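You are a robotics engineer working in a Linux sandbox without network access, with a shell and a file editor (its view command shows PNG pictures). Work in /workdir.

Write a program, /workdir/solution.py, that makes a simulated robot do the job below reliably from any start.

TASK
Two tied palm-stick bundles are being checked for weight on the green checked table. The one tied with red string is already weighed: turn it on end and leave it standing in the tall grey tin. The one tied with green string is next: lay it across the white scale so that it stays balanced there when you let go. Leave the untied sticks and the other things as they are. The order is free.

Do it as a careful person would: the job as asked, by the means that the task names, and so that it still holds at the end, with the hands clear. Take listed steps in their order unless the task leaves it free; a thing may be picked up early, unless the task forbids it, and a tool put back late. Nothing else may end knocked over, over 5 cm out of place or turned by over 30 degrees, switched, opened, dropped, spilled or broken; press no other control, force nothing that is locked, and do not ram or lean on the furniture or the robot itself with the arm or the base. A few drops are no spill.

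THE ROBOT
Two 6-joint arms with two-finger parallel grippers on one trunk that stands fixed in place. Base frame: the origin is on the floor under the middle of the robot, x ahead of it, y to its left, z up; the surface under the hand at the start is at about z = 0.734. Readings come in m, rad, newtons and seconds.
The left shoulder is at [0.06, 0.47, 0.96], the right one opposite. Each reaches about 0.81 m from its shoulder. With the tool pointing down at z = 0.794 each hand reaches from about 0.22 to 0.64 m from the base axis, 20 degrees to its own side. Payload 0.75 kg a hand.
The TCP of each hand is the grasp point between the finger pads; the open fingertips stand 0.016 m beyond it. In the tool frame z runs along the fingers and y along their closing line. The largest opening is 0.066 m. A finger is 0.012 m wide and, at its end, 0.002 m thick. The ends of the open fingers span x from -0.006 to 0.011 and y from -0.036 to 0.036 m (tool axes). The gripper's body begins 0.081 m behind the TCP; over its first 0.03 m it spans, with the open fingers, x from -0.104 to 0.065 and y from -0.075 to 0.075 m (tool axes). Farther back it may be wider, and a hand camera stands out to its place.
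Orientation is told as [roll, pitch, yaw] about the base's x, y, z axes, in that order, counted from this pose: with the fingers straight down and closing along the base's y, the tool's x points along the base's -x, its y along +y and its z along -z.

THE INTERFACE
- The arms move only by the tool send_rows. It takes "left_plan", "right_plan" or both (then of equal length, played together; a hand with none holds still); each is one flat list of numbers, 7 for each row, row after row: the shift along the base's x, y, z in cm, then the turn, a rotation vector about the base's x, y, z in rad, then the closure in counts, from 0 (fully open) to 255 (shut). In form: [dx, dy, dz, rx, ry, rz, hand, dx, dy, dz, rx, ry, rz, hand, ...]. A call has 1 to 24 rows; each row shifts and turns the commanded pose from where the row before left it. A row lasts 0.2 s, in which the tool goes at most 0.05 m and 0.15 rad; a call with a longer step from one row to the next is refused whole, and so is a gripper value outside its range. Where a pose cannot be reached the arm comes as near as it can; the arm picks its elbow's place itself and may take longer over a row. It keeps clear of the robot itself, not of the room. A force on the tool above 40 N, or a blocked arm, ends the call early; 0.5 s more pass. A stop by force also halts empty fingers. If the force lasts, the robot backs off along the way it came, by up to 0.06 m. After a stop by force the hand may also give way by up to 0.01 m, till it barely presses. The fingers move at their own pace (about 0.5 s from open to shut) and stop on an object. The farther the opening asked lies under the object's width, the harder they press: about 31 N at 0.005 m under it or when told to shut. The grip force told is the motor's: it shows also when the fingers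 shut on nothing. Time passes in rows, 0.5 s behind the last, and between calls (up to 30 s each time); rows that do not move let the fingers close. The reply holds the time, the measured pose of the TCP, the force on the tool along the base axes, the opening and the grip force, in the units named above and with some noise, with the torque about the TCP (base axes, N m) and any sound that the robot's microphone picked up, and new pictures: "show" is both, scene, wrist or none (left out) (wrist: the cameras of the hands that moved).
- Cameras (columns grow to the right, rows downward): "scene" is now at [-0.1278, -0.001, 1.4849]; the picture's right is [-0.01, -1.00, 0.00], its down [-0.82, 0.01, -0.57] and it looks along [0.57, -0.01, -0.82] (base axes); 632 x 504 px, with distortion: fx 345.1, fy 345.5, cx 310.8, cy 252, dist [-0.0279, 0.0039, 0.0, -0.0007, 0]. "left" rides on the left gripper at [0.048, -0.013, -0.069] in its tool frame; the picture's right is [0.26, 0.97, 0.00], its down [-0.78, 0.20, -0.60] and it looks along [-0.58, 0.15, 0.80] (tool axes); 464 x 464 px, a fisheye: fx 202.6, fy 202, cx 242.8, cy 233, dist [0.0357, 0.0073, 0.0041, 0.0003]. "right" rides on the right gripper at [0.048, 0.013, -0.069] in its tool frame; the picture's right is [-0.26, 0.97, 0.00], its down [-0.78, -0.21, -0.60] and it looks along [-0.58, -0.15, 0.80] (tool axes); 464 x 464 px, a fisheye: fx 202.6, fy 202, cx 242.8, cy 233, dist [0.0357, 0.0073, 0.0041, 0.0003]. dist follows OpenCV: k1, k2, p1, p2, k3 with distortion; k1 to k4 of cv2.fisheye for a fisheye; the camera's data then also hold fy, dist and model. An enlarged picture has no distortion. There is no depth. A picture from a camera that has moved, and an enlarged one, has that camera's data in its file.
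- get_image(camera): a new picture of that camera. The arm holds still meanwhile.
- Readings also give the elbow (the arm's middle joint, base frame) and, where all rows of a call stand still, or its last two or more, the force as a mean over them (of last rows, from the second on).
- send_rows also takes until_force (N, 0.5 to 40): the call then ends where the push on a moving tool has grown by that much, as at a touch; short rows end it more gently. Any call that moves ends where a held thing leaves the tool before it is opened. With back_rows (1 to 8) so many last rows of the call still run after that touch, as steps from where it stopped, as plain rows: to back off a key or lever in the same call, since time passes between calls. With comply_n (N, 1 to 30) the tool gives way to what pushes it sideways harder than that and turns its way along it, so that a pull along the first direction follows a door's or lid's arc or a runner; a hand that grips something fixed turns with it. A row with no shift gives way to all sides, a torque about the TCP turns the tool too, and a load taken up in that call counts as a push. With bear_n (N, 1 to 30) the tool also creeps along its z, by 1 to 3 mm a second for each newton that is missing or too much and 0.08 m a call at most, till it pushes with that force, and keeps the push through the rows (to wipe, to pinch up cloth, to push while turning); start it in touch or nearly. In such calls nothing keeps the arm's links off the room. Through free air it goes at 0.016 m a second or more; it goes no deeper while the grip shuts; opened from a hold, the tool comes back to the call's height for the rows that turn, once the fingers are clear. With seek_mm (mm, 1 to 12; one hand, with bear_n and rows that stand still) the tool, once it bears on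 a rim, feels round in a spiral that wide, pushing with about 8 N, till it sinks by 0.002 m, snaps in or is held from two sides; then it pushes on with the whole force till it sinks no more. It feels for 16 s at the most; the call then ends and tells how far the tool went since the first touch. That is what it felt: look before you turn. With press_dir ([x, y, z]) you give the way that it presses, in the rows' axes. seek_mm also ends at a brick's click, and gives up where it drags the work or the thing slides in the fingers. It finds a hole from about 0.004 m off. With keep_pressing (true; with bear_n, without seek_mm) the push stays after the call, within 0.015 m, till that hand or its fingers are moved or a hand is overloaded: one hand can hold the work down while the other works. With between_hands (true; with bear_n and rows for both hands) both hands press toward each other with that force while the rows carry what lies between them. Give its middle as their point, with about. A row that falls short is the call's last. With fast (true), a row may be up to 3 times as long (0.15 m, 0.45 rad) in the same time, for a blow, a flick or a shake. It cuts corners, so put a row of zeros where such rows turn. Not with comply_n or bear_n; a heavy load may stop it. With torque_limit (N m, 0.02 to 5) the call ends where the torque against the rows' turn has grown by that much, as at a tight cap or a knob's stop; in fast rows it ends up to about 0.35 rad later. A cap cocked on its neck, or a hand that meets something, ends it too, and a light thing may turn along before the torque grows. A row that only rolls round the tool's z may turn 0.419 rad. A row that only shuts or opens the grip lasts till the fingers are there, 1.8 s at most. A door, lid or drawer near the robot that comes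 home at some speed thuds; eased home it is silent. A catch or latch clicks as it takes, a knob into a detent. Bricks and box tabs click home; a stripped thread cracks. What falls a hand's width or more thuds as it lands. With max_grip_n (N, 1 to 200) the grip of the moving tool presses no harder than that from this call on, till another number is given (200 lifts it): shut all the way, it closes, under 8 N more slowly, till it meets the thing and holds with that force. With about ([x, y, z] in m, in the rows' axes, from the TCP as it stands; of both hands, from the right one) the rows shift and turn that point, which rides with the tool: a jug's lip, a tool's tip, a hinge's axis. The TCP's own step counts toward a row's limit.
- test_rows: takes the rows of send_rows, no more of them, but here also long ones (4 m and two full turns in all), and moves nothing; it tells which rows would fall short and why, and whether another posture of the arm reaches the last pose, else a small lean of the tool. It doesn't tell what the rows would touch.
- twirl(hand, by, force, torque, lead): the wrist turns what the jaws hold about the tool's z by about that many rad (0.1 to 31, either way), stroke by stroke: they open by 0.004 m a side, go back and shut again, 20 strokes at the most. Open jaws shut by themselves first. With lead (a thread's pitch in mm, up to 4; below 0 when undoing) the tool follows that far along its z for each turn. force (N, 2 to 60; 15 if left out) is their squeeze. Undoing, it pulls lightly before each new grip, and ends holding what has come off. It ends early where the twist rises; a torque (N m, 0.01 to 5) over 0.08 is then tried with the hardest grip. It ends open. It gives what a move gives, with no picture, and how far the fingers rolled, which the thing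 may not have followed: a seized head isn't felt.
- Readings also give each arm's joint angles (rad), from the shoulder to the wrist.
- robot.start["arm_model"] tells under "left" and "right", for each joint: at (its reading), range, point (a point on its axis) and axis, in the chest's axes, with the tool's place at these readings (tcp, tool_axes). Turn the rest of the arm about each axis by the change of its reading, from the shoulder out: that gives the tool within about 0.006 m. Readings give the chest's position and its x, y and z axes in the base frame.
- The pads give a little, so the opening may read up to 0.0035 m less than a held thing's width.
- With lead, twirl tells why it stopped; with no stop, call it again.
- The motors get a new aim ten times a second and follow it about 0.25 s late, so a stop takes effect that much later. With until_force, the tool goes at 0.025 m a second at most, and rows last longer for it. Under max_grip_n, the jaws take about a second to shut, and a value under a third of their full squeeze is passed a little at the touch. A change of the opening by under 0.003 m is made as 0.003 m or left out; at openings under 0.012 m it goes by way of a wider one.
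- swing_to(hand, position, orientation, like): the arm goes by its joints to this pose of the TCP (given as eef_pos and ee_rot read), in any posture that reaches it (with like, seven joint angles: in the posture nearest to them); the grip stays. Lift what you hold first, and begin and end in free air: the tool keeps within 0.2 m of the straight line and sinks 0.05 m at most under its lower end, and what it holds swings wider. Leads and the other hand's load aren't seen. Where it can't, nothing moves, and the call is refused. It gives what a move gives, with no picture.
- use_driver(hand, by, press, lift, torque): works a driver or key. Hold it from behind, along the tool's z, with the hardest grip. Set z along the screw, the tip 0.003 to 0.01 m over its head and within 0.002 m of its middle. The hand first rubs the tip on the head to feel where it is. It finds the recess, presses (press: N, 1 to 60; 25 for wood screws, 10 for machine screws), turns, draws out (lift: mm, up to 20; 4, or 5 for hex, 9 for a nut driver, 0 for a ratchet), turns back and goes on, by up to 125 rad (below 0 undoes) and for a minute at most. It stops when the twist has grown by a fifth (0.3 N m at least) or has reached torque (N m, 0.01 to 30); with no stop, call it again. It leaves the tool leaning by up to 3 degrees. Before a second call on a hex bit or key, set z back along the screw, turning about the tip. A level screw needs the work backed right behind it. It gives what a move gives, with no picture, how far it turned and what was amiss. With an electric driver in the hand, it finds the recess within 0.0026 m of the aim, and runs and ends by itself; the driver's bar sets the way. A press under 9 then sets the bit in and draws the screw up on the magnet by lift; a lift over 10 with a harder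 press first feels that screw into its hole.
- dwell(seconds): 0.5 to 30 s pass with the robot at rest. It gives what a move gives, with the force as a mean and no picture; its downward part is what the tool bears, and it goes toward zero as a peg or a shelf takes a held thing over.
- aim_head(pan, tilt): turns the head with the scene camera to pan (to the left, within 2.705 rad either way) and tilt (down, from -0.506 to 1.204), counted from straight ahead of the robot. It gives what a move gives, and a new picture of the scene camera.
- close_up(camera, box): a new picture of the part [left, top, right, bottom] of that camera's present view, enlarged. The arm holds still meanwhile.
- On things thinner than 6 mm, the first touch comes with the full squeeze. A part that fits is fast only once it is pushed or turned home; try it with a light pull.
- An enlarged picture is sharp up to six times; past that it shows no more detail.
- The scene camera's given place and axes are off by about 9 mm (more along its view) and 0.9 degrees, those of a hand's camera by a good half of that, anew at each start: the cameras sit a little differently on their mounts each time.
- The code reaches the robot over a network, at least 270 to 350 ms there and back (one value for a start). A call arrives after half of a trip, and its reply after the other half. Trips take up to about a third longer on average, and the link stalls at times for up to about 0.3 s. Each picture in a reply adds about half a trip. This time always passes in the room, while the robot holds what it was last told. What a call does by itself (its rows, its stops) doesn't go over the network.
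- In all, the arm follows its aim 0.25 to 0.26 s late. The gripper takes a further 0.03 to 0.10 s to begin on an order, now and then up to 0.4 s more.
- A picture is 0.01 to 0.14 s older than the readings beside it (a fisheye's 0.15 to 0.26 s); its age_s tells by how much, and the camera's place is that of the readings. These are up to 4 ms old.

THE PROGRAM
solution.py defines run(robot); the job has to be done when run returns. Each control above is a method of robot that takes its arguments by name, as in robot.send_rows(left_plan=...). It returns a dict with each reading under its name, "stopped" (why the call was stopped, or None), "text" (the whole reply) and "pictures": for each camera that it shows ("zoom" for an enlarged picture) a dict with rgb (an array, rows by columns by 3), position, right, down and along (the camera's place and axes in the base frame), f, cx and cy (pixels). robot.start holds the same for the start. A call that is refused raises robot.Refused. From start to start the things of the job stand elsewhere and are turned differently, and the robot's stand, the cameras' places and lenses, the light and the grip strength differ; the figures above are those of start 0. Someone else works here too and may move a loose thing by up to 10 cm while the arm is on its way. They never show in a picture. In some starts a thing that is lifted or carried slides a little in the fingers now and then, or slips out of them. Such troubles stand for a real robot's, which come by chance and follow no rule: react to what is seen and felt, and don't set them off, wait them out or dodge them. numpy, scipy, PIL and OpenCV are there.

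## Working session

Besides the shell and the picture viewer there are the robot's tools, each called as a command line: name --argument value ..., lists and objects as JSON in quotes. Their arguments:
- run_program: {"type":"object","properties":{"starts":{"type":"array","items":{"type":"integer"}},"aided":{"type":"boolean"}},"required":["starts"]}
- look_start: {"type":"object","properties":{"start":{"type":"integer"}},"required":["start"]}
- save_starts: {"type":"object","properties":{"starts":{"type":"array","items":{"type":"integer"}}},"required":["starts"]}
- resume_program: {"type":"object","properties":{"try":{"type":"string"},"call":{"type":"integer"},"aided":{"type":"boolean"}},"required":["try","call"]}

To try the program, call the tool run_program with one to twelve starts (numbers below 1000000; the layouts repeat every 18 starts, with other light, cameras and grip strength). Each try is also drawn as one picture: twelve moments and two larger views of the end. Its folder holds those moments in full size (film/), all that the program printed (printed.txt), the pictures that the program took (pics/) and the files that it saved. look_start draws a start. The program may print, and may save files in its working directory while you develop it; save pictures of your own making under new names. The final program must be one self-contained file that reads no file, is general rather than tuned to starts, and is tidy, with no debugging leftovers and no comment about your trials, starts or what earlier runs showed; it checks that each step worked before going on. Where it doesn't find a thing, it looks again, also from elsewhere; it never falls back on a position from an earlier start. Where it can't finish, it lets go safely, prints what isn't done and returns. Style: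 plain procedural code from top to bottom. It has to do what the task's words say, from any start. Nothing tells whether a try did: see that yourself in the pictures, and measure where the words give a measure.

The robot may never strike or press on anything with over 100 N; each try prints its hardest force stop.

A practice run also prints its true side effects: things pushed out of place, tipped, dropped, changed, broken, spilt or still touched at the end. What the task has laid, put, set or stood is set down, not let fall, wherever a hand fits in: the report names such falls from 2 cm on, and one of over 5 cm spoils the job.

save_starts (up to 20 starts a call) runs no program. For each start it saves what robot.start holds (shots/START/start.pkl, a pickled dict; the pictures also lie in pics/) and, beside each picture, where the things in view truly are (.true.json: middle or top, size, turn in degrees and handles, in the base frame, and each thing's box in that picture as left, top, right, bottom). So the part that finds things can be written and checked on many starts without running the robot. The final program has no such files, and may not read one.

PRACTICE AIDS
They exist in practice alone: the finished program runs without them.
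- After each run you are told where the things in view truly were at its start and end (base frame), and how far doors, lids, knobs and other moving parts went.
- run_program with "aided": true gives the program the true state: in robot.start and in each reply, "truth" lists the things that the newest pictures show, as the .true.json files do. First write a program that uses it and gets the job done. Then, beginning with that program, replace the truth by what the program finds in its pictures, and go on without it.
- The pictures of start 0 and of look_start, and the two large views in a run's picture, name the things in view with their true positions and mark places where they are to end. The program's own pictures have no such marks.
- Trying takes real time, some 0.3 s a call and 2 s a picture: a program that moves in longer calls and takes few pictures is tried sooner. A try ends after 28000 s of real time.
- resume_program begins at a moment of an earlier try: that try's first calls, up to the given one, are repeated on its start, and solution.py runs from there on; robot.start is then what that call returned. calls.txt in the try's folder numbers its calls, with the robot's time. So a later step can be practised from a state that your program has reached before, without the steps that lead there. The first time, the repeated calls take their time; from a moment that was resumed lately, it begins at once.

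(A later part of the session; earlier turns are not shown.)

```bash
cd /workdir; ls; ls dev runs; cat dev/build.sh; cat dev/p1_head.py
```

```text
dev
pics
runs
shots
solution.py
start0
dev:
build.sh
cam.py
col.py
e1.py
e2.py
e3.py
e4.py
ev.py
fing.py
fing2.py
fr.py
kin.py
lib0.py
mont.py
p1_head.py
p2_see.py
p3_move.py
p4_plan.py
p5_do.py
prof.py
spy.py
t1.py
t2.py
t3.py
t4.py
t5.py
t6.py
t7.py
t8.py
t9.py
tr.sh
vw.py

runs:
002_start0
003_start0
004_start1
004_start4
005_start1
005_start11
005_start2
005_start4
005_start5
005_start6
006_start0
007_start3
cd /workdir/dev; cat p1_head.py p2_see.py p3_move.py p4_plan.py p5_do.py spy.py > ../solution.py; python3 -m py_compile ../solution.py && rm -rf ../__pycache__
"""Stand the red-tied bundle in the tin, then lay the green-tied bundle across the scale.

A bundle's pose is (butt, frame): the middle of its cut end, and a matrix whose columns point
along the sticks, across the fan and out of the fan's flat side.
"""
import cv2
import numpy as np
from scipy.ndimage import map_coordinates
from scipy.optimize import least_squares, minimize
from scipy.spatial.transform import Rotation

X, Y, Z = np.eye(3)
DEG = np.pi / 180

# The things, in metres. Places on a bundle are counted from its butt.
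TABLE_Z = 0.74
PAN_Z = TABLE_Z + 0.018
SCALE_HALF = np.array([0.11, 0.085])
PAN_MIDDLE = np.array([0.018, 0, 0])
TARE_BUTTON = np.array([-0.086, -0.055, 0])
TIN_RADIUS = 0.048
TIN_DEPTH = 0.187
RIM_Z = TABLE_Z + 0.19
LENGTH = 0.48
TAPER = {"red": 0.071, "green": 0.054}
AXIS_HEIGHT = 0.017
BALANCE_AT = 0.2
TIE_AT = 0.068
TIE_RADIUS = 0.019

# The arms, and the hand in its tool frame.
SHOULDER = {"left": np.array([0.06, 0.47, 0.96]), "right": np.array([0.06, -0.47, 0.96])}
PARKED = {"left": np.array([0.25, 0.38, 1.12]), "right": np.array([0.23, -0.33, 1.13])}
EASY_REACH = 0.572
WRIST_TO_TCP = 0.2
OPEN, SHUT = 0, 255
EMPTY_GRIP = 0.018
FINGERS_DOWN = np.diag([-1.0, 1.0, -1.0])
CAMERA_TO_BUTT = np.diag([1.0, -1.0, -1.0])
HAND_OUTLINE = np.array([[x, side * y, z] for side in (-1, 1) for z in (-0.08, -0.12, -0.155)
                         for x, y in ((-0.1, 0.025), (-0.025, 0.075), (0.025, 0.075), (0.065, 0.035))])
FINGERTIP_OUTLINE = np.array([[0.0109, 0.0469, -0.005], [0.008, 0.0338, 0.016],
                              [-0.0016, 0.034, 0.016], [-0.0099, 0.0367, -0.005]])

# Standing a bundle up: where to take it, the limits of that grasp, and its lean in the tin.
STAND_GRASP_AT = 0.225
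STAND_GRASPS = np.array([[0.215, -15 * DEG, -17 * DEG], [0.25, 13 * DEG, 17 * DEG]])
LEAN = 4 * DEG


# ---------------------------------------------------------------- geometry

def unit(v):
    return v / np.linalg.norm(v, axis=-1, keepdims=True)


def turn(vector):
    return Rotation.from_rotvec(vector).as_matrix()


def turn_between(a, b):
    return Rotation.from_matrix(b @ a.T).as_rotvec()


def heading(v):
    return np.arctan2(v[1], v[0])


def half_width(colour, s):
    return np.maximum(0.015, 0.0208 + TAPER[colour] * (s - 0.2))


def half_thickness(s):
    return np.interp(s, [0.1, 0.4], [0.016, 0.012])


def point_at(pose, s):
    return pose[0] + s * pose[1][:, 0]


def lying(point, s, yaw):
    """The pose of a level bundle that has its place s at this point."""
    frame = turn(yaw * Z)
    return point - s * frame[:, 0], frame


def compose(outer, inner):
    return outer[0] + outer[1] @ inner[0], outer[1] @ inner[1]


def inverse(pose):
    return -pose[0] @ pose[1], pose[1].T


def tool_pose(reply, hand):
    tilt = Rotation.from_euler("xyz", reply[hand + "_ee_rot"]).as_matrix()
    return np.array(reply[hand + "_eef_pos"]), tilt @ FINGERS_DOWN
```

```bash
cd /workdir; cat dev/p2_see.py
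```

```text
# ---------------------------------------------------------------- seeing

def project(view, points):
    """Pixels (column, row) of points in the base frame."""
    d = points - view["position"]
    x, y, z = d @ view["right"], d @ view["down"], d @ view["along"]
    k = view.get("dist", np.zeros(5))
    if view.get("model") == "fisheye":
        r = np.hypot(x, y) + 1e-9
        t = np.arctan2(r, z)
        gain = t * (1 + k[0] * t ** 2 + k[1] * t ** 4 + k[2] * t ** 6 + k[3] * t ** 8) / r
        u, v = x * gain, y * gain
    else:
        u, v = x / np.maximum(z, 1e-3), y / np.maximum(z, 1e-3)
        r2 = np.minimum(u * u + v * v, 3)
        gain = 1 + k[0] * r2 + k[1] * r2 ** 2 + k[4] * r2 ** 3
        u, v = (u * gain + 2 * k[2] * u * v + k[3] * (r2 + 2 * u * u),
                v * gain + 2 * k[3] * u * v + k[2] * (r2 + 2 * v * v))
    return np.stack([view["cx"] + view["f"] * u, view["cy"] + view.get("fy", view["f"]) * v], -1)


def sample(view, layer, points):
    """A layer's values where the points show; 0 outside the picture."""
    pixels = project(view, points)
    return map_coordinates(view[layer], [pixels[..., 1], pixels[..., 0]], order=1)


def plane_grid(middle, half, z, step):
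    offsets = np.arange(-half, half, step)
    x, y = np.meshgrid(middle[0] + offsets, middle[1] + offsets, indexing="ij")
    return np.stack([x, y, np.full_like(x, z)], -1)


def log_colours(picture):
    return np.log(cv2.GaussianBlur(picture["rgb"].astype(np.float32), (0, 0), 0.8) + 6)


def colour_cast(picture):
    """How far a camera's colours are off, judged by the green cloth."""
    pixels = project(picture, plane_grid([0.6, 0.1], 0.3, TABLE_Z, 0.005)).reshape(-1, 2).T[::-1]
    r, g, b = (map_coordinates(c, pixels, order=1) for c in np.moveaxis(log_colours(picture), -1, 0))
    cloth = g > np.percentile(g, 90) - 0.6
    cloth &= r - g <= np.median((r - g)[cloth])
    return np.array([np.median((r - g)[cloth]) + 0.12, 0, np.median((b - g)[cloth]) + 0.07])


def make_view(picture, cast):
    """The picture's camera data with one layer for each colour that matters."""
    r, g, b = np.moveaxis(log_colours(picture) - cast, -1, 0)
    top = np.maximum(r, g)
    lit = np.clip((top - np.percentile(top, 85) + 1.35) / 0.3, 0, 1)
    green = (g - r > 0.1) * (g - b > 0.35) * (g > 3.8) * 1.0
    return dict(picture, light=g, lit=lit, green=green,
                wood=np.clip((r - b - 0.17) / 0.25, 0, 1) * np.clip((r - g + 0.05) / 0.1, 0, 1),
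                red=(r - g > 0.42) * (g - b < 0.75 * (r - g) - 0.1) * (r > 3.8) * 1.0,
                cloth=np.clip((g - r - 0.02) / 0.06, 0, 1) * (g - b < 0.25) * lit)


def camera_offset(view, position, axes):
    """Where a hand's camera truly sits, from its open fingertips: a shift in the tool frame."""
    share = np.linspace(0.15, 0.85, 6)[:, None]
    points, outward = [], []
    for side in (-1, 1):
        corners = position + (FINGERTIP_OUTLINE * [1, side, 1]) @ axes.T
        for a, b in zip(corners, corners[1:]):
            normal = unit(np.cross(b - a, a - view["position"]))
            points += list(a + share * (b - a))
            outward += [normal * np.sign(normal @ (a - corners.mean(0)))] * len(share)
    points, outward = np.array(points), np.array(outward)

    def contrast(shifts, gap):
        at = points - (shifts @ axes.T)[..., None, :]
        step = sample(view, "light", at + gap * outward) - sample(view, "light", at - gap * outward)
        return np.tanh(step / 0.9).mean(-1)

    span = np.arange(-0.018, 0.0181, 0.0015)
    shifts = np.stack(np.meshgrid(span, span, span), -1).reshape(-1, 3)
    best = shifts[np.argmax(contrast(shifts, 0.0012))]
    best = minimize(lambda shift: -contrast(shift, 0.0006), best, method="Nelder-Mead",
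                    options={"initial_simplex": best + 0.001 * np.eye(4, 3), "xatol": 1e-4}).x
    return best if contrast(best, 0.0012) > 0.5 else np.zeros(3)


def step_position(profiles, inner, outer):
    """For each profile: the index at which it drops most sharply, and by how much."""
    kernel = np.r_[np.full(inner, 1 / inner), np.full(outer, -1 / outer)]
    drops = np.lib.stride_tricks.sliding_window_view(profiles, inner + outer, axis=-1) @ kernel
    return drops.argmax(-1) + inner - 0.5, drops.max(-1)


def search_bundle(view, colour, z):
    """The rough pose of the bundle with a tie of this colour lying anywhere on the table."""
    grid = plane_grid([0.62, 0.1], 0.65, z + 0.7 * TIE_RADIUS, 0.003)
    ties = cv2.morphologyEx((sample(view, colour, grid) > 0.4).astype(np.uint8), cv2.MORPH_CLOSE, np.ones((3, 3)))
    ties = cv2.morphologyEx(ties, cv2.MORPH_OPEN, np.ones((5, 5)))
    count, labels, stats, _ = cv2.connectedComponentsWithStats(ties)
    s = np.arange(0.02, 0.38, 0.01)[:, None]
    inside = np.stack(np.broadcast_arrays(s - TIE_AT, half_width(colour, s) * [-0.6, 0, 0.6], 0), -1).reshape(-1, 3)
    beside = np.stack(np.broadcast_arrays(s - TIE_AT, (half_width(colour, s) + 0.014) * [-1, 1], 0), -1).reshape(-1, 3)
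    frames = turn(np.arange(0, 360, 1.5)[:, None] * DEG * Z)

    def woodiness(tie, pattern):
        points = tie + pattern @ frames.transpose(0, 2, 1)
        lit = sample(view, "lit", points)
        return (sample(view, "wood", points) * lit).sum(-1) / np.maximum(lit.sum(-1), 0.5 * len(pattern))

    best, pose = 0.55, None
    for label in range(1, count):
        if 30 < stats[label, cv2.CC_STAT_AREA] < 900:
            tie = grid[labels == label].mean(0) - 0.7 * TIE_RADIUS * Z
            scores = woodiness(tie, inside) - 0.55 * woodiness(tie, beside)
            if scores.max() > best:
                best, frame = scores.max(), frames[scores.argmax()]
                pose = tie - TIE_AT * frame[:, 0], frame
    return pose


def tie_pixel(view, colour, near):
    """The middle of the tie that shows next to a point, without its loose ends."""
    size = view["f"] * TIE_RADIUS / np.linalg.norm(near - view["position"])
    wide, narrow = (cv2.getStructuringElement(cv2.MORPH_ELLIPSE, (int(size * k) | 1,) * 2) for k in (0.3, 0.55))
    mask = cv2.morphologyEx(view[colour].astype(np.uint8), cv2.MORPH_CLOSE, wide)
    _, _, stats, middles = cv2.connectedComponentsWithStats(cv2.morphologyEx(mask, cv2.MORPH_OPEN, narrow))
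    away = np.linalg.norm(middles - project(view, near), axis=1)
    fits = [i for i in range(1, len(stats)) if 0.4 < stats[i, cv2.CC_STAT_AREA] / size ** 2 < 9
            and away[i] < 2.5 * size + 0.05 * view["f"]]
    return middles[min(fits, key=lambda i: away[i])] if fits else None


def tie_front(view, pose):
    """The spot of a bundle's tie that faces the camera."""
    middle = point_at(pose, TIE_AT)
    toward = view["position"] - middle
    return middle + 0.7 * TIE_RADIUS * unit(toward - (toward @ pose[1][:, 0]) * pose[1][:, 0])


def silhouette(view, colour, pose, s):
    """For places along a bundle: its middle, the way to its edge as seen, and how far that is."""
    butt, frame = pose
    middles = butt + s[:, None] * frame[:, 0]
    toward = view["position"] - butt
    toward -= (toward @ frame[:, 0]) * frame[:, 0]
    sideways = unit(np.cross(toward, frame[:, 0]))
    wide, deep = (np.hypot(half_width(colour, s) * (v @ frame[:, 1]), half_thickness(s) * (v @ frame[:, 2]))
                  for v in (sideways, unit(toward)))
    return middles, sideways, wide / np.sqrt(np.maximum(1 - deep ** 2 / (toward @ toward), 0.5))


def fit_bundle(view, colour, guess, anchor, slack, by_tie_alone=False):
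    """Fit a bundle's outline and tie to a picture, or return None.

    slack tells how far the guess may be off at the place `anchor`: along, across and up (m),
    then in slope and in heading (rad).
    """
    tie = tie_pixel(view, colour, point_at(guess, TIE_AT))
    if tie is None:
        return None
    slack = np.r_[slack, 0.002]
    stations = np.tile(np.r_[0.012, 0.024, 0.036, np.arange(0.1, 0.33, 0.008)], 2)
    sides = np.repeat([-1, 1], len(stations) // 2)

    def posed(x):
        frame = guess[1] @ turn([0, x[3], x[4]])
        return guess[0] + guess[1] @ (x[:3] + anchor * X) - anchor * frame[:, 0], frame

    def misfit(x, edges, s, side):
        _, frame = pose = posed(x)
        middles, sideways, widths = silhouette(view, colour, pose, s)
        off = project(view, tie_front(view, pose)) - tie
        gaps = ((edges - view["position"]) * np.cross(
            frame[:, 0], unit(middles + (side * (widths + x[5]))[:, None] * sideways - view["position"]))).sum(-1)
        gaps /= np.linalg.norm(np.cross(frame[:, 0], unit(edges - view["position"])), axis=-1)
        gaps /= 0.0006 + np.linalg.norm(edges - view["position"], axis=-1) / view["f"]
        return np.r_[x / slack, off / [3, 1.5], np.sign(gaps) * np.sqrt(np.log1p(gaps ** 2))]

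    x = least_squares(misfit, np.zeros(6), x_scale=slack, args=(np.zeros((0, 3)), stations[:0], sides[:0])).x
    for reach in (0.02, 0.01, 0.005):
        middles, sideways, widths = silhouette(view, colour, posed(x), stations)
        offsets = widths[:, None] + x[5] + np.arange(-reach - 0.002, reach + 0.006, 0.0002)
        across = sides[:, None] * sideways
        index, drop = step_position(sample(view, "wood", middles[:, None] + offsets[..., None] * across[:, None]), 10, 30)
        edges = middles + (offsets[:, 0] + 0.0002 * index)[:, None] * across
        good = (drop > 0.45) & (sample(view, "lit", edges + 0.004 * across) > 0.5)
        if min(good[sides < 0].sum(), good[sides > 0].sum()) < 7:
            view["dev"] = dict(edges=edges[good], tie=tie, x=x)  # dev
            return posed(x) if by_tie_alone else None
        fit = least_squares(misfit, x, x_scale=slack, args=(edges[good], stations[good], sides[good]))
        x = fit.x
    view["dev"] = dict(edges=edges[good], s=stations[good], side=sides[good], res=fit.fun, tie=tie, x=x)
    return posed(x) if by_tie_alone or np.median(np.abs(fit.fun[8:])) < 0.9 else None


def find_scale(view, near, reach):
    """The scale's middle and frame (x away from its display), or None."""
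    step = 0.004
    grid = plane_grid(near, reach + 0.17, PAN_Z, step)
    seen = sample(view, "lit", grid) * (1 - sample(view, "wood", grid))
    white = np.clip(sample(view, "light", grid) - np.median(sample(view, "light", grid)[seen > 0.5]), -0.15, 0.25) / 0.5
    white = (seen * (white + 0.5 - sample(view, "cloth", grid))).astype(np.float32)
    patch = plane_grid([0, 0], 0.162, 0, step) + [step / 2, step / 2, 0]

    def outside(points):
        corner = np.abs(points[..., :2]) - SCALE_HALF + 0.02
        return np.linalg.norm(np.maximum(corner, 0), axis=-1) + np.minimum(corner.max(-1), 0) - 0.02

    best, found = 0.2, None
    for yaw in np.arange(-90, 90, 3) * DEG:
        distance = outside(patch @ turn(yaw * Z))
        inner, outer = (distance < 0) & (distance > -0.035), (distance > 0) & (distance < 0.025)
        scores = cv2.filter2D(white, -1, inner / inner.sum() - outer / outer.sum(), borderType=cv2.BORDER_CONSTANT)
        scores[np.linalg.norm(grid[..., :2] - near[:2], axis=-1) > reach] = 0
        if scores.max() > best:
            best, found = scores.max(), (grid.reshape(-1, 3)[scores.argmax()], turn(yaw * Z))
    view["dev_scale"] = best
    return found


def find_tin(view, near, reach):
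    """The middle of the tin's mouth, a dark disc at the height of its rim, or None."""
    rim = TIN_RADIUS * turn(np.arange(0, 360, 7.5)[:, None] * DEG * Z)[:, :, 0]

    def contrast(middles, gap):
        outer, inner = (sample(view, "light", middles[..., None, :] + k * rim) for k in (1 + gap, 1 - gap))
        return np.tanh((outer - inner) / 0.4).mean(-1)

    grid = plane_grid(near, reach, near[2], 0.005).reshape(-1, 3)
    best = grid[np.argmax(contrast(grid, 0.16))]
    for gap in (0.1, 0.05):
        best = minimize(lambda middle: ((middle[2] - near[2]) / 0.07) ** 2 - contrast(middle, gap), best, method="Nelder-Mead",
                        options={"initial_simplex": best + 0.004 * np.eye(4, 3), "xatol": 2e-4}).x
    view["dev_tin"] = contrast(best, 0.08)
    return best if contrast(best, 0.08) > 0.3 else None
```

```bash
cd /workdir; cat dev/p3_move.py dev/p4_plan.py
```

```text
# ---------------------------------------------------------------- moving and looking

def send(bot, hand, shift, rotation, pace=0.04, **options):
    """One straight move in rows of at most `pace` metres. False if it was stopped."""
    count = int(max(np.linalg.norm(shift) / pace, np.linalg.norm(rotation) / (3.5 * pace))) + 1
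    row = [float(v) for v in (*(100 * shift / count), *(rotation / count), bot["closure"][hand])]
    for done in range(0, count, 24):
        bot["reply"] = bot["robot"].send_rows(**{hand + "_plan": row * min(24, count - done)}, **options)
        if bot["reply"]["stopped"]:
            return False
    return True


def go(bot, hand, position, axes=None, tolerance=0.015, tries=3, pace=0.04, **options):
    """Move to a pose. The soft joints fall short, so what is left of the way is sent again."""
    for _ in range(tries):
        here, now = tool_pose(bot["reply"], hand)
        free = send(bot, hand, position - here, np.zeros(3) if axes is None else turn_between(now, axes), pace, **options)
        trace_move(bot, hand, position, axes)  # dev
        if np.linalg.norm(tool_pose(bot["reply"], hand)[0] - position) < tolerance:
            return True
        if not free:
            break
    return False


def wrist_yaw(hand, position, axes):
    """The hand's heading, counted the way round that its last joint can turn; and that joint's turn."""
    outward = heading(position - WRIST_TO_TCP * axes[:, 2] - SHOULDER[hand])
    twist = (heading(axes[:, 1]) - outward + np.pi / 2) % (2 * np.pi) - np.pi
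    return outward + twist, twist


def travel(bot, hand, position, axes):
    """A long move through free air, with the wrist turning the way round that it can."""
    here, now = tool_pose(bot["reply"], hand)
    yaw = wrist_yaw(hand, position, axes)[0] - wrist_yaw(hand, here, now)[0]
    if abs(yaw) > 2:
        go(bot, hand, (here + position) / 2, turn(yaw / 2 * Z) @ now, tries=1)
    return go(bot, hand, position, axes, tolerance=0.02)


def set_grip(bot, hand, closure):
    """Open or shut a hand; returns its opening."""
    bot["closure"][hand] = closure
    send(bot, hand, np.zeros(3), np.zeros(3))
    return bot["reply"][hand + "_grip_width"]


def park(bot, hand):
    """Take an empty hand up and out of the head camera's view."""
    here, _ = tool_pose(bot["reply"], hand)
    if np.linalg.norm(here - PARKED[hand]) > 0.04:
        travel(bot, hand, PARKED[hand], CAMERA_TO_BUTT)


def hand_view(bot, hand):
    picture = bot["robot"].get_image(camera=hand)["pictures"][hand]
    position = picture["position"] + tool_pose(bot["reply"], hand)[1] @ bot["camera"][hand]
    return make_view(dict(picture, position=position), bot["cast"][hand])


def head_view(bot, pan):
    """An enlarged picture of the table from the head camera."""
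    picture = bot["robot"].aim_head(pan=pan, tilt=0.85)["pictures"]["scene"]
    corners = np.array([[0.25, 0.45, TABLE_Z], [0.25, -0.4, TABLE_Z], [0.95, 0, RIM_Z], [0.35, -0.4, RIM_Z]])
    pixels = np.clip(project(picture, corners @ turn(pan * Z).T), 0, np.array(picture["rgb"].shape[1::-1]) - 1)
    box = [int(v) for v in (*pixels.min(0), *pixels.max(0))]
    picture = bot["robot"].close_up(camera="scene", box=box)["pictures"]["zoom"]
    return make_view(picture, colour_cast(picture))


def set_up(robot):
    """The robot with its last readings and what its first pictures tell of the hands' cameras."""
    bot = {"robot": robot, "reply": robot.start, "closure": {}, "cast": {}, "camera": {}}
    for hand in SHOULDER:
        picture = robot.start["pictures"][hand]
        bot["closure"][hand] = OPEN
        bot["cast"][hand] = colour_cast(picture)
        bot["camera"][hand] = camera_offset(make_view(picture, bot["cast"][hand]), *tool_pose(robot.start, hand))
    return bot


# ---------------------------------------------------------------- planning

def hand_pose(pose, grasp):
    """The hand's pose for a grasp (place on the bundle, pitch, roll), its lower fingertip on the ground."""
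    s, pitch, roll = grasp
    height = 0.017 * np.cos(roll) + 0.035 * abs(np.sin(roll)) - AXIS_HEIGHT
    return compose(pose, (np.array([s, -height * np.tan(roll), height]),
                          turn(roll * X) @ turn(-pitch * Y) @ CAMERA_TO_BUTT))


def strain(hand, pose, grasp, things):
    """By how many metres a grasp overstretches the arm, overturns the wrist and crowds tin and button."""
    position, axes = hand_pose(pose, grasp)
    reach = np.linalg.norm(position - WRIST_TO_TCP * axes[:, 2] - SHOULDER[hand])
    twist = abs(wrist_yaw(hand, position, axes)[1])
    body = position + HAND_OUTLINE @ axes.T - things["tin"]
    to_tin = np.hypot(np.linalg.norm(body[:, :2], axis=1) - TIN_RADIUS, np.maximum(body[:, 2], 0)).min()
    fingers = position + np.array([[0, -0.035, 0.016], [0, -0.02, 0.016], [0, 0.02, 0.016], [0, 0.035, 0.016]]) @ axes.T
    to_button = np.linalg.norm((fingers - compose(things["scale"], (TARE_BUTTON, np.eye(3)))[0])[:, :2], axis=1).min()
    return np.maximum([reach - EASY_REACH, 0.01 * (twist - 2.9), 0.025 - to_tin, 0.035 - to_button], 0)


def stand_misfit(x, pose, things):
    return np.r_[(x - [STAND_GRASP_AT, 0, 0]) / [0.004, 10 * DEG, 8 * DEG], strain("right", pose, x, things) / 0.002]


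def plan_standing(pose, things):
    """The right hand's grasp for standing a bundle in the tin, and whether it is within easy reach."""
    grasp = least_squares(stand_misfit, [STAND_GRASP_AT, 0.1, 0.1], args=(pose, things),
                          bounds=STAND_GRASPS, x_scale=[0.01, 0.1, 0.1]).x
    return grasp, strain("right", pose, grasp, things).max() < 0.008


def on_scale(scale, spot):
    """The pose of a bundle that lies on the scale; spot is (x, y, yaw) of its balance point from the pan's middle."""
    return compose(scale, lying(PAN_MIDDLE + [spot[0], spot[1], AXIS_HEIGHT], BALANCE_AT, spot[2]))


def plan_laying(pose, things, to_stand):
    """Hand, grasp and spot for laying a bundle on the scale: to stay, or to be taken from there to the tin."""
    def misfit(x, hand):
        laid = on_scale(things["scale"], x[3:6])
        button = compose(inverse(laid), compose(things["scale"], (TARE_BUTTON, np.eye(3))))[0]
        to_tin = min(np.linalg.norm((point_at(laid, s) - things["tin"])[:2]) for s in np.linspace(0.2, LENGTH, 15))
        crowding = np.maximum([0.042 - abs(button[1]), 0.125 - to_tin], 0)
        strains = np.r_[strain(hand, pose, x[:3], things), strain(hand, laid, x[:3], things), crowding]
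        wishes = (x[:6] - [BALANCE_AT, 0, 0, 0, 0, 0]) / [0.025, 15 * DEG, 8 * DEG, 0.04 if to_stand else 0.01, 0.012, 10 * DEG]
        return np.r_[wishes, strains / 0.002, stand_misfit(x[6:], laid, things) if to_stand else x[6:] - first[6:]]

    low = np.r_[0.125, -28 * DEG, -17 * DEG, -0.08 if to_stand else -0.025, -0.03, -25 * DEG, STAND_GRASPS[0]]
    high = np.r_[0.26, 28 * DEG, 17 * DEG, 0.025, 0.03, 25 * DEG, STAND_GRASPS[1]]
    first = np.array([0.17, 0.1, 0.01, -0.01, 0, 0, STAND_GRASP_AT, 0.1, 0.1])
    fits = {hand: least_squares(misfit, first, bounds=(low, high), x_scale=high - low, args=(hand,)) for hand in SHOULDER}
    hand = min(fits, key=lambda hand: fits[hand].cost)
    things["dev_fit"] = fits[hand]
    return hand, fits[hand].x[:3], fits[hand].x[3:6]


def upright(held, tin, depth):
    """The right hand's pose that has the held bundle's butt this deep in the tin.

    The bundle leans a little away from the hand, and the hand points as far to the right as it can
    reach, which keeps the arm clear of what stands beside the table.
    """
    def posed(azimuth, depth):
        facing = turn(azimuth * Z)
        axes = facing @ turn(-90 * DEG * Y) @ CAMERA_TO_BUTT
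        axes = turn(np.cross(axes @ held[1][:, 0], facing @ turn(LEAN * Y) @ Z)) @ axes
        return tin - 0.005 * facing[:, 0] - axes @ point_at(held, depth), axes

    for azimuth in np.arange(-15, 16, 5) * DEG:
        position, axes = posed(azimuth, -0.06)
        if np.linalg.norm(position - WRIST_TO_TCP * axes[:, 2] - SHOULDER["right"]) < EASY_REACH - 0.02:
            break
    return posed(azimuth, depth)
```

```bash
cd /workdir; cat dev/p5_do.py dev/spy.py; cat dev/tr.sh
```

```text
# ---------------------------------------------------------------- finding the things

def ground_under(point, scale):
    on_it = scale is not None and all(np.abs(compose(inverse(scale), (point, np.eye(3)))[0][:2]) < SCALE_HALF + 0.01)
    return PAN_Z if on_it else TABLE_Z


def stands_in(view, tin):
    """Whether sticks show in the tin's dark mouth."""
    mouth = plane_grid(tin, TIN_RADIUS, tin[2], 0.003)
    mouth = mouth[np.linalg.norm(mouth - tin, axis=-1) < 0.9 * TIN_RADIUS]
    view["dev_stands"] = np.mean(sample(view, "wood", mouth) * sample(view, "lit", mouth))
    return np.mean(sample(view, "wood", mouth) * sample(view, "lit", mouth)) > 0.1


def survey(bot):
    """Find scale, tin and bundles with the head camera; what is missing is sought from elsewhere."""
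    things = {"scale": None, "tin": None, "red": None, "green": None, "standing": False}
    for camera, aim in (("head", 0.0), ("head", -0.25), ("head", 0.25), ("right", -0.15), ("left", 0.15)):
        for hand in SHOULDER:
            park(bot, hand)
        if camera == "head":
            view = head_view(bot, aim)
        else:
            travel(bot, camera, np.array([0.3, aim, 1.1]), turn(-55 * DEG * Y) @ CAMERA_TO_BUTT)
            view = hand_view(bot, camera)
        if things["scale"] is None:
            things["scale"] = find_scale(view, np.array([0.55, 0, PAN_Z]), 0.3)
        if things["tin"] is None:
            things["tin"] = find_tin(view, np.array([0.6, -0.2, RIM_Z]), 0.35)
        for colour in ("red", "green"):
            pose = None if things[colour] else search_bundle(view, colour, TABLE_Z + AXIS_HEIGHT)
            if pose and ground_under(point_at(pose, BALANCE_AT), things["scale"]) == PAN_Z:
                pose = search_bundle(view, colour, PAN_Z + AXIS_HEIGHT)
            things[colour] = things[colour] or pose
        if things["tin"] is not None and not things["red"]:
            things["standing"] = things["standing"] or stands_in(view, things["tin"])
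        note("survey", camera, {k: v if not isinstance(v, tuple) else (v[0], round(heading(v[1][:, 0]) / DEG)) for k, v in things.items()}, [round(view.get(k, 0), 2) for k in ("dev_scale", "dev_tin", "dev_stands")])  # dev
        if things["scale"] and things["tin"] is not None and things["green"] and (things["red"] or things["standing"]):
            break
    return things


def sight_lying(bot, hand, colour, pose, s):
    """A lying bundle's pose as the hand's camera sees it, or None if it isn't where it was."""
    view = hand_view(bot, hand)
    seen = fit_bundle(view, colour, pose, s, [0.03, 0.03, 0.003, 0.03, 0.08])
    note("sight", seen and (point_at(seen, s), round(heading(seen[1][:, 0]) / DEG, 1), view["dev"]["x"][3:]), pose=seen)  # dev
    return seen and lying(np.r_[point_at(seen, s)[:2], pose[0][2]], s, heading(seen[1][:, 0]))


def follow(bot, hand, colour, held):
    """A picture from the hand, and the held bundle's pose in the hand now (None once it is lost)."""
    view, tool = hand_view(bot, hand), tool_pose(bot["reply"], hand)
    pose = compose(tool, held)
    tie = tie_pixel(view, colour, point_at(pose, TIE_AT))
    note("follow", tie, project(view, tie_front(view, pose)), bot["reply"][hand + "_grip_width"], pose=pose)  # dev
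    true_things("red-tied stick bundle" if colour == "red" else "tied stick bundle")  # dev
    if tie is None or bot["reply"][hand + "_grip_width"] < EMPTY_GRIP:
        return view, None
    if abs(tie[1] - project(view, tie_front(view, pose))[1]) > 4:
        pose = fit_bundle(view, colour, pose, inverse(held)[0][0], [0.008, 0.002, 0.003, 0.1, 0.02], by_tie_alone=True)
        note("slid", inverse(compose(inverse(tool), pose))[0], view["dev"]["x"], pose=pose)  # dev
    return view, compose(inverse(tool), pose)


# ---------------------------------------------------------------- handling

def above(target, frame, height):
    """A place over a hand pose: back along the fingers, and toward the shoulder so that no joint turns back."""
    position, axes = target
    lean = (frame[:, 1] @ axes[:, 2]) / axes[2, 2]
    return position + height * (Z - 0.4 * X) + min(height, 0.045) * lean * frame[:, 1]


def touch_down(bot, hand, position, beyond):
    """Come down to a place and a little beyond, till the hand meets something; returns how high over it it ends."""
    for _ in range(2):
        here, _ = tool_pose(bot["reply"], hand)
        free = send(bot, hand, position - beyond * Z - here, np.zeros(3), pace=0.005, until_force=8)
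        trace_move(bot, hand, position, None)  # dev
        height = tool_pose(bot["reply"], hand)[0][2] - position[2]
        if height < 0.012 and not free or height < -0.7 * beyond:
            break
    return height


def let_go(bot, hand, frame):
    """Open the hand and lift it off a lying bundle."""
    set_grip(bot, hand, OPEN)
    here = tool_pose(bot["reply"], hand)
    go(bot, hand, above(here, frame, 0.045), pace=0.015)
    go(bot, hand, above(here, frame, 0.2), tolerance=0.04)


def pick(bot, hand, colour, pose, grasp):
    """Come down on a lying bundle, looking on the way, and shut the hand. Returns its pose in the hand, or None."""
    s, start = grasp[0], point_at(pose, grasp[0])
    target = hand_pose(pose, grasp)
    if not travel(bot, hand, above(target, pose[1], 0.21), target[1]):
        return None
    for height in (0.11, 0.045, None):
        pose = sight_lying(bot, hand, colour, pose, s)
        if not pose or np.linalg.norm(point_at(pose, s) - start) > 0.06:
            let_go(bot, hand, np.eye(3))
            return None
        target = hand_pose(pose, grasp)
        if height:
            go(bot, hand, above(target, pose[1], height), target[1], tolerance=0.008)
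    across = pose[1][:, 1]
    for _ in range(5):
        here, axes = tool_pose(bot["reply"], hand)
        off = (above((target[0], axes), pose[1], here[2] - target[0][2]) - here) @ across
        note("off", round(off, 4))  # dev
        if abs(off) < 0.003:
            break
        send(bot, hand, off * across, np.zeros(3))
    height = touch_down(bot, hand, target[0], 0.01)
    if height < 0.014 and set_grip(bot, hand, SHUT) > EMPTY_GRIP:
        view = hand_view(bot, hand)
        pose = fit_bundle(view, colour, (pose[0] + height * Z, pose[1]), s, [0.01, 0.006, 0.003, 0.02, 0.06])
        note("held", bot["reply"][hand + "_grip_width"], pose and (compose(inverse(pose), tool_pose(bot["reply"], hand))[0], view["dev"]["x"]), pose=pose)  # dev
        true_things("red-tied stick bundle" if colour == "red" else "tied stick bundle")  # dev
        if pose:
            return compose(inverse(tool_pose(bot["reply"], hand)), pose)
    let_go(bot, hand, target[1] @ CAMERA_TO_BUTT)
    return None


def put_down(bot, hand, target, frame):
    """Bring the hand down to a pose in which its bundle lies on something, and let go."""
    if bot["reply"][hand + "_grip_width"] > EMPTY_GRIP:
        go(bot, hand, above(target, frame, 0.035), target[1], tolerance=0.006, pace=0.02)
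        touch_down(bot, hand, target[0], 0.012)
    let_go(bot, hand, frame)


def lay_on_scale(bot, colour, things, to_stand=False):
    """Take a lying bundle and lay it across the scale."""
    hand, grasp, spot = plan_laying(things[colour], things, to_stand)
    note("lay", colour, hand, grasp, spot)  # dev
    held = pick(bot, hand, colour, things[colour], grasp)
    if not held:
        return
    target = tool_pose(bot["reply"], hand)
    taken = compose(target, held)
    frame = turn(heading(taken[1][:, 0]) * Z)
    askew = np.zeros(3), frame.T @ taken[1]
    ground = ground_under(point_at(things[colour], grasp[0]), things["scale"])
    sunk = point_at(taken, BALANCE_AT)[2] - ground - AXIS_HEIGHT
    go(bot, hand, target[0] + (PAN_Z + 0.06 - ground) * Z, pace=0.02)
    scale = things["scale"]
    for height in (0.09, 0.06, None):
        view, held = follow(bot, hand, colour, held)
        if not held:
            break
        seen = find_scale(view, scale[0], 0.13)
        note("scale", seen and (seen[0], heading(seen[1][:, 0]) / DEG), view["dev_scale"], scale=seen)  # dev
        scale = seen or scale
        laid = on_scale(scale, spot)
        frame = laid[1]
        laid = compose((point_at(laid, BALANCE_AT) + sunk * Z, frame @ askew[1]), (-BALANCE_AT * X, np.eye(3)))
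        target = compose(laid, inverse(held))
        if height:
            travel(bot, hand, above(target, frame, height), target[1])
    put_down(bot, hand, target, frame)


def lower_into_tin(bot, held, tin):
    """Carry the upright red bundle over the tin and down into it. True once it stands on the bottom."""
    for aside in ([-0.03, 0.07, 0], [-0.1, 0.03, 0], [0, 0, 0]):
        position, axes = upright(held, tin, -0.07)
        travel(bot, "right", position + aside, axes)
        view, held = follow(bot, "right", "red", held)
        seen = held and find_tin(view, tin, 0.14)
        note("tin", seen, view.get("dev_tin"), tin=seen)  # dev
        if not held or seen is not None:
            break
    depths = [-0.06, -0.025, 0.03, 0.1]
    for _ in range(10):
        if not held or seen is None:
            return False
        tin = np.r_[seen[:2], np.clip(seen[2], RIM_Z - 0.02, RIM_Z + 0.02)]
        if not depths:
            return touch_down(bot, "right", upright(held, tin, TIN_DEPTH)[0], 0.02) < 0.035
        position, axes = upright(held, tin, depths[0])
        go(bot, "right", position, axes if depths[0] < 0 else None, tolerance=0.012, tries=2, pace=0.02)
        view, held = follow(bot, "right", "red", held)
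        seen = held and find_tin(view, tin, 0.14 if depths[0] < 0 else 0.03)
        if held and seen is not None:
            off = upright(held, seen, depths[0])[0] - tool_pose(bot["reply"], "right")[0]
            note("tin", depths[0], seen, view.get("dev_tin"), off, tin=seen)  # dev
            if depths[0] > 0 or np.linalg.norm(off[:2]) < (0.012 if depths[0] > -0.05 else 0.025):
                depths.pop(0)
    return False


def stand_in_tin(bot, things, grasp):
    """Take the red bundle, turn it on end and stand it in the tin; failing that, lay it back."""
    note("stand", grasp)  # dev
    held = pick(bot, "right", "red", things["red"], grasp)
    if not held:
        return
    taken = tool_pose(bot["reply"], "right")
    lifted = above(taken, things["red"][1], 0.2)
    go(bot, "right", above(taken, things["red"][1], 0.05), pace=0.02)
    _, held = follow(bot, "right", "red", held)
    if held:
        go(bot, "right", lifted, tolerance=0.04)
        if lower_into_tin(bot, held, things["tin"]):
            set_grip(bot, "right", OPEN)
            true_things("red-tied stick bundle", "tall stick tin")  # dev
            here, axes = tool_pose(bot["reply"], "right")
            go(bot, "right", here - 0.1 * unit(axes[:, 2] * [1, 1, 0]) + 0.02 * Z, pace=0.015)
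            return
        here, axes = tool_pose(bot["reply"], "right")
        go(bot, "right", np.r_[here[:2], RIM_Z + grasp[0] + 0.06], pace=0.02)
        travel(bot, "right", lifted, taken[1])
    put_down(bot, "right", taken, things["red"][1])


def is_balanced(things):
    """Whether the green bundle lies across the scale with its balance point well inside the pan."""
    point, frame = compose(inverse(things["scale"]), (point_at(things["green"], BALANCE_AT), things["green"][1]))
    note("balance", point - PAN_MIDDLE)  # dev
    return all(np.abs(point - PAN_MIDDLE)[:2] < 0.045) and abs(frame[0, 0]) > 0.8


def run(robot):
    bot = set_up(robot)
    things = survey(bot)

    for _ in range(7):
        if not things["red"] or not things["scale"] or things["tin"] is None:
            break
        grasp, within_reach = plan_standing(things["red"], things)
        if within_reach:
            stand_in_tin(bot, things, grasp)
        else:
            lay_on_scale(bot, "red", things, to_stand=True)
        things = survey(bot)

    for _ in range(6):
        if not things["green"] or not things["scale"] or things["tin"] is None or is_balanced(things):
            break
        if things["red"] and ground_under(point_at(things["red"], BALANCE_AT), things["scale"]) == PAN_Z:
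            break
        lay_on_scale(bot, "green", things)
        things = survey(bot)

    for hand in SHOULDER:
        park(bot, hand)
    if not things["standing"]:
        print("Not done: the red-tied bundle is not seen standing in the tin.")
    if not (things["green"] and things["scale"] and is_balanced(things)):
        print("Not done: the green-tied bundle is not seen balanced on the scale.")


import pickle, time, traceback
np.set_printoptions(precision=4, suppress=True, linewidth=220)
LOG = []
TRACE = []
def say(*a): TRACE.append(' '.join(str(x) for x in a))
class Spy:
    def __init__(self, robot):
        self._r = robot; self.start = robot.start; self.Refused = robot.Refused; self.n = 0
        LOG.append(('start', {}, robot.start))
    def __getattr__(self, name):
        def f(**kw):
            r = getattr(self._r, name)(**kw); self.n += 1
            LOG.append((name, kw, r))
            if r.get('stopped'): say('   #%d STOPPED' % self.n, r['stopped'])
            return r
        return f
def note(tag, *a, **kw):
    LOG.append(('note', dict(kw, tag=tag), a)); say('#%d' % sum(l[0] not in ('note', 'start') for l in LOG), tag, *a)
def trace_move(bot, hand, position, axes):
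    r = bot['reply']; p, R = tool_pose(r, hand)
    say('   #%d %s t %.1f to' % (bot['robot'].n, hand, r['clock']), np.round(position, 3), 'err', np.round((p - position) * 1000).astype(int),
          '' if axes is None else np.round(turn_between(axes, R) / DEG, 1), 'F', np.round(r[hand + '_ft_force']).astype(int), 'w', r[hand + '_grip_width'],
          'q', np.round(np.delete(r[hand + '_joint angles'], 2), 2))
def true_things(*names):
    for l in LOG[::-1]:
        if l[0] != 'note' and l[2].get('truth'):
            for t in l[2]['truth']:
                if t['name'] in names: say('      TRUE', t['name'], t['centre'], t['yaw'], t['tilt'], t['foot_top_z'])
            return
_run = run
def run(robot):
    try:
        _run(Spy(robot))
    except Exception:
        print(traceback.format_exc())
    open('trace.txt', 'w').write('\n'.join(TRACE) + '\n')
    pickle.dump(LOG, open('log.pkl', 'wb'))
sed -e 's/array//g; s/np.float64//g; s/np.float32//g; s/  */ /g; s/ the commanded pose now lies.*//; s/stopped in row//; s/the force on the tool changed by as much as was asked;/touch/' /workdir/runs/$1/trace.txt | cut -c1-${2:-200}
```

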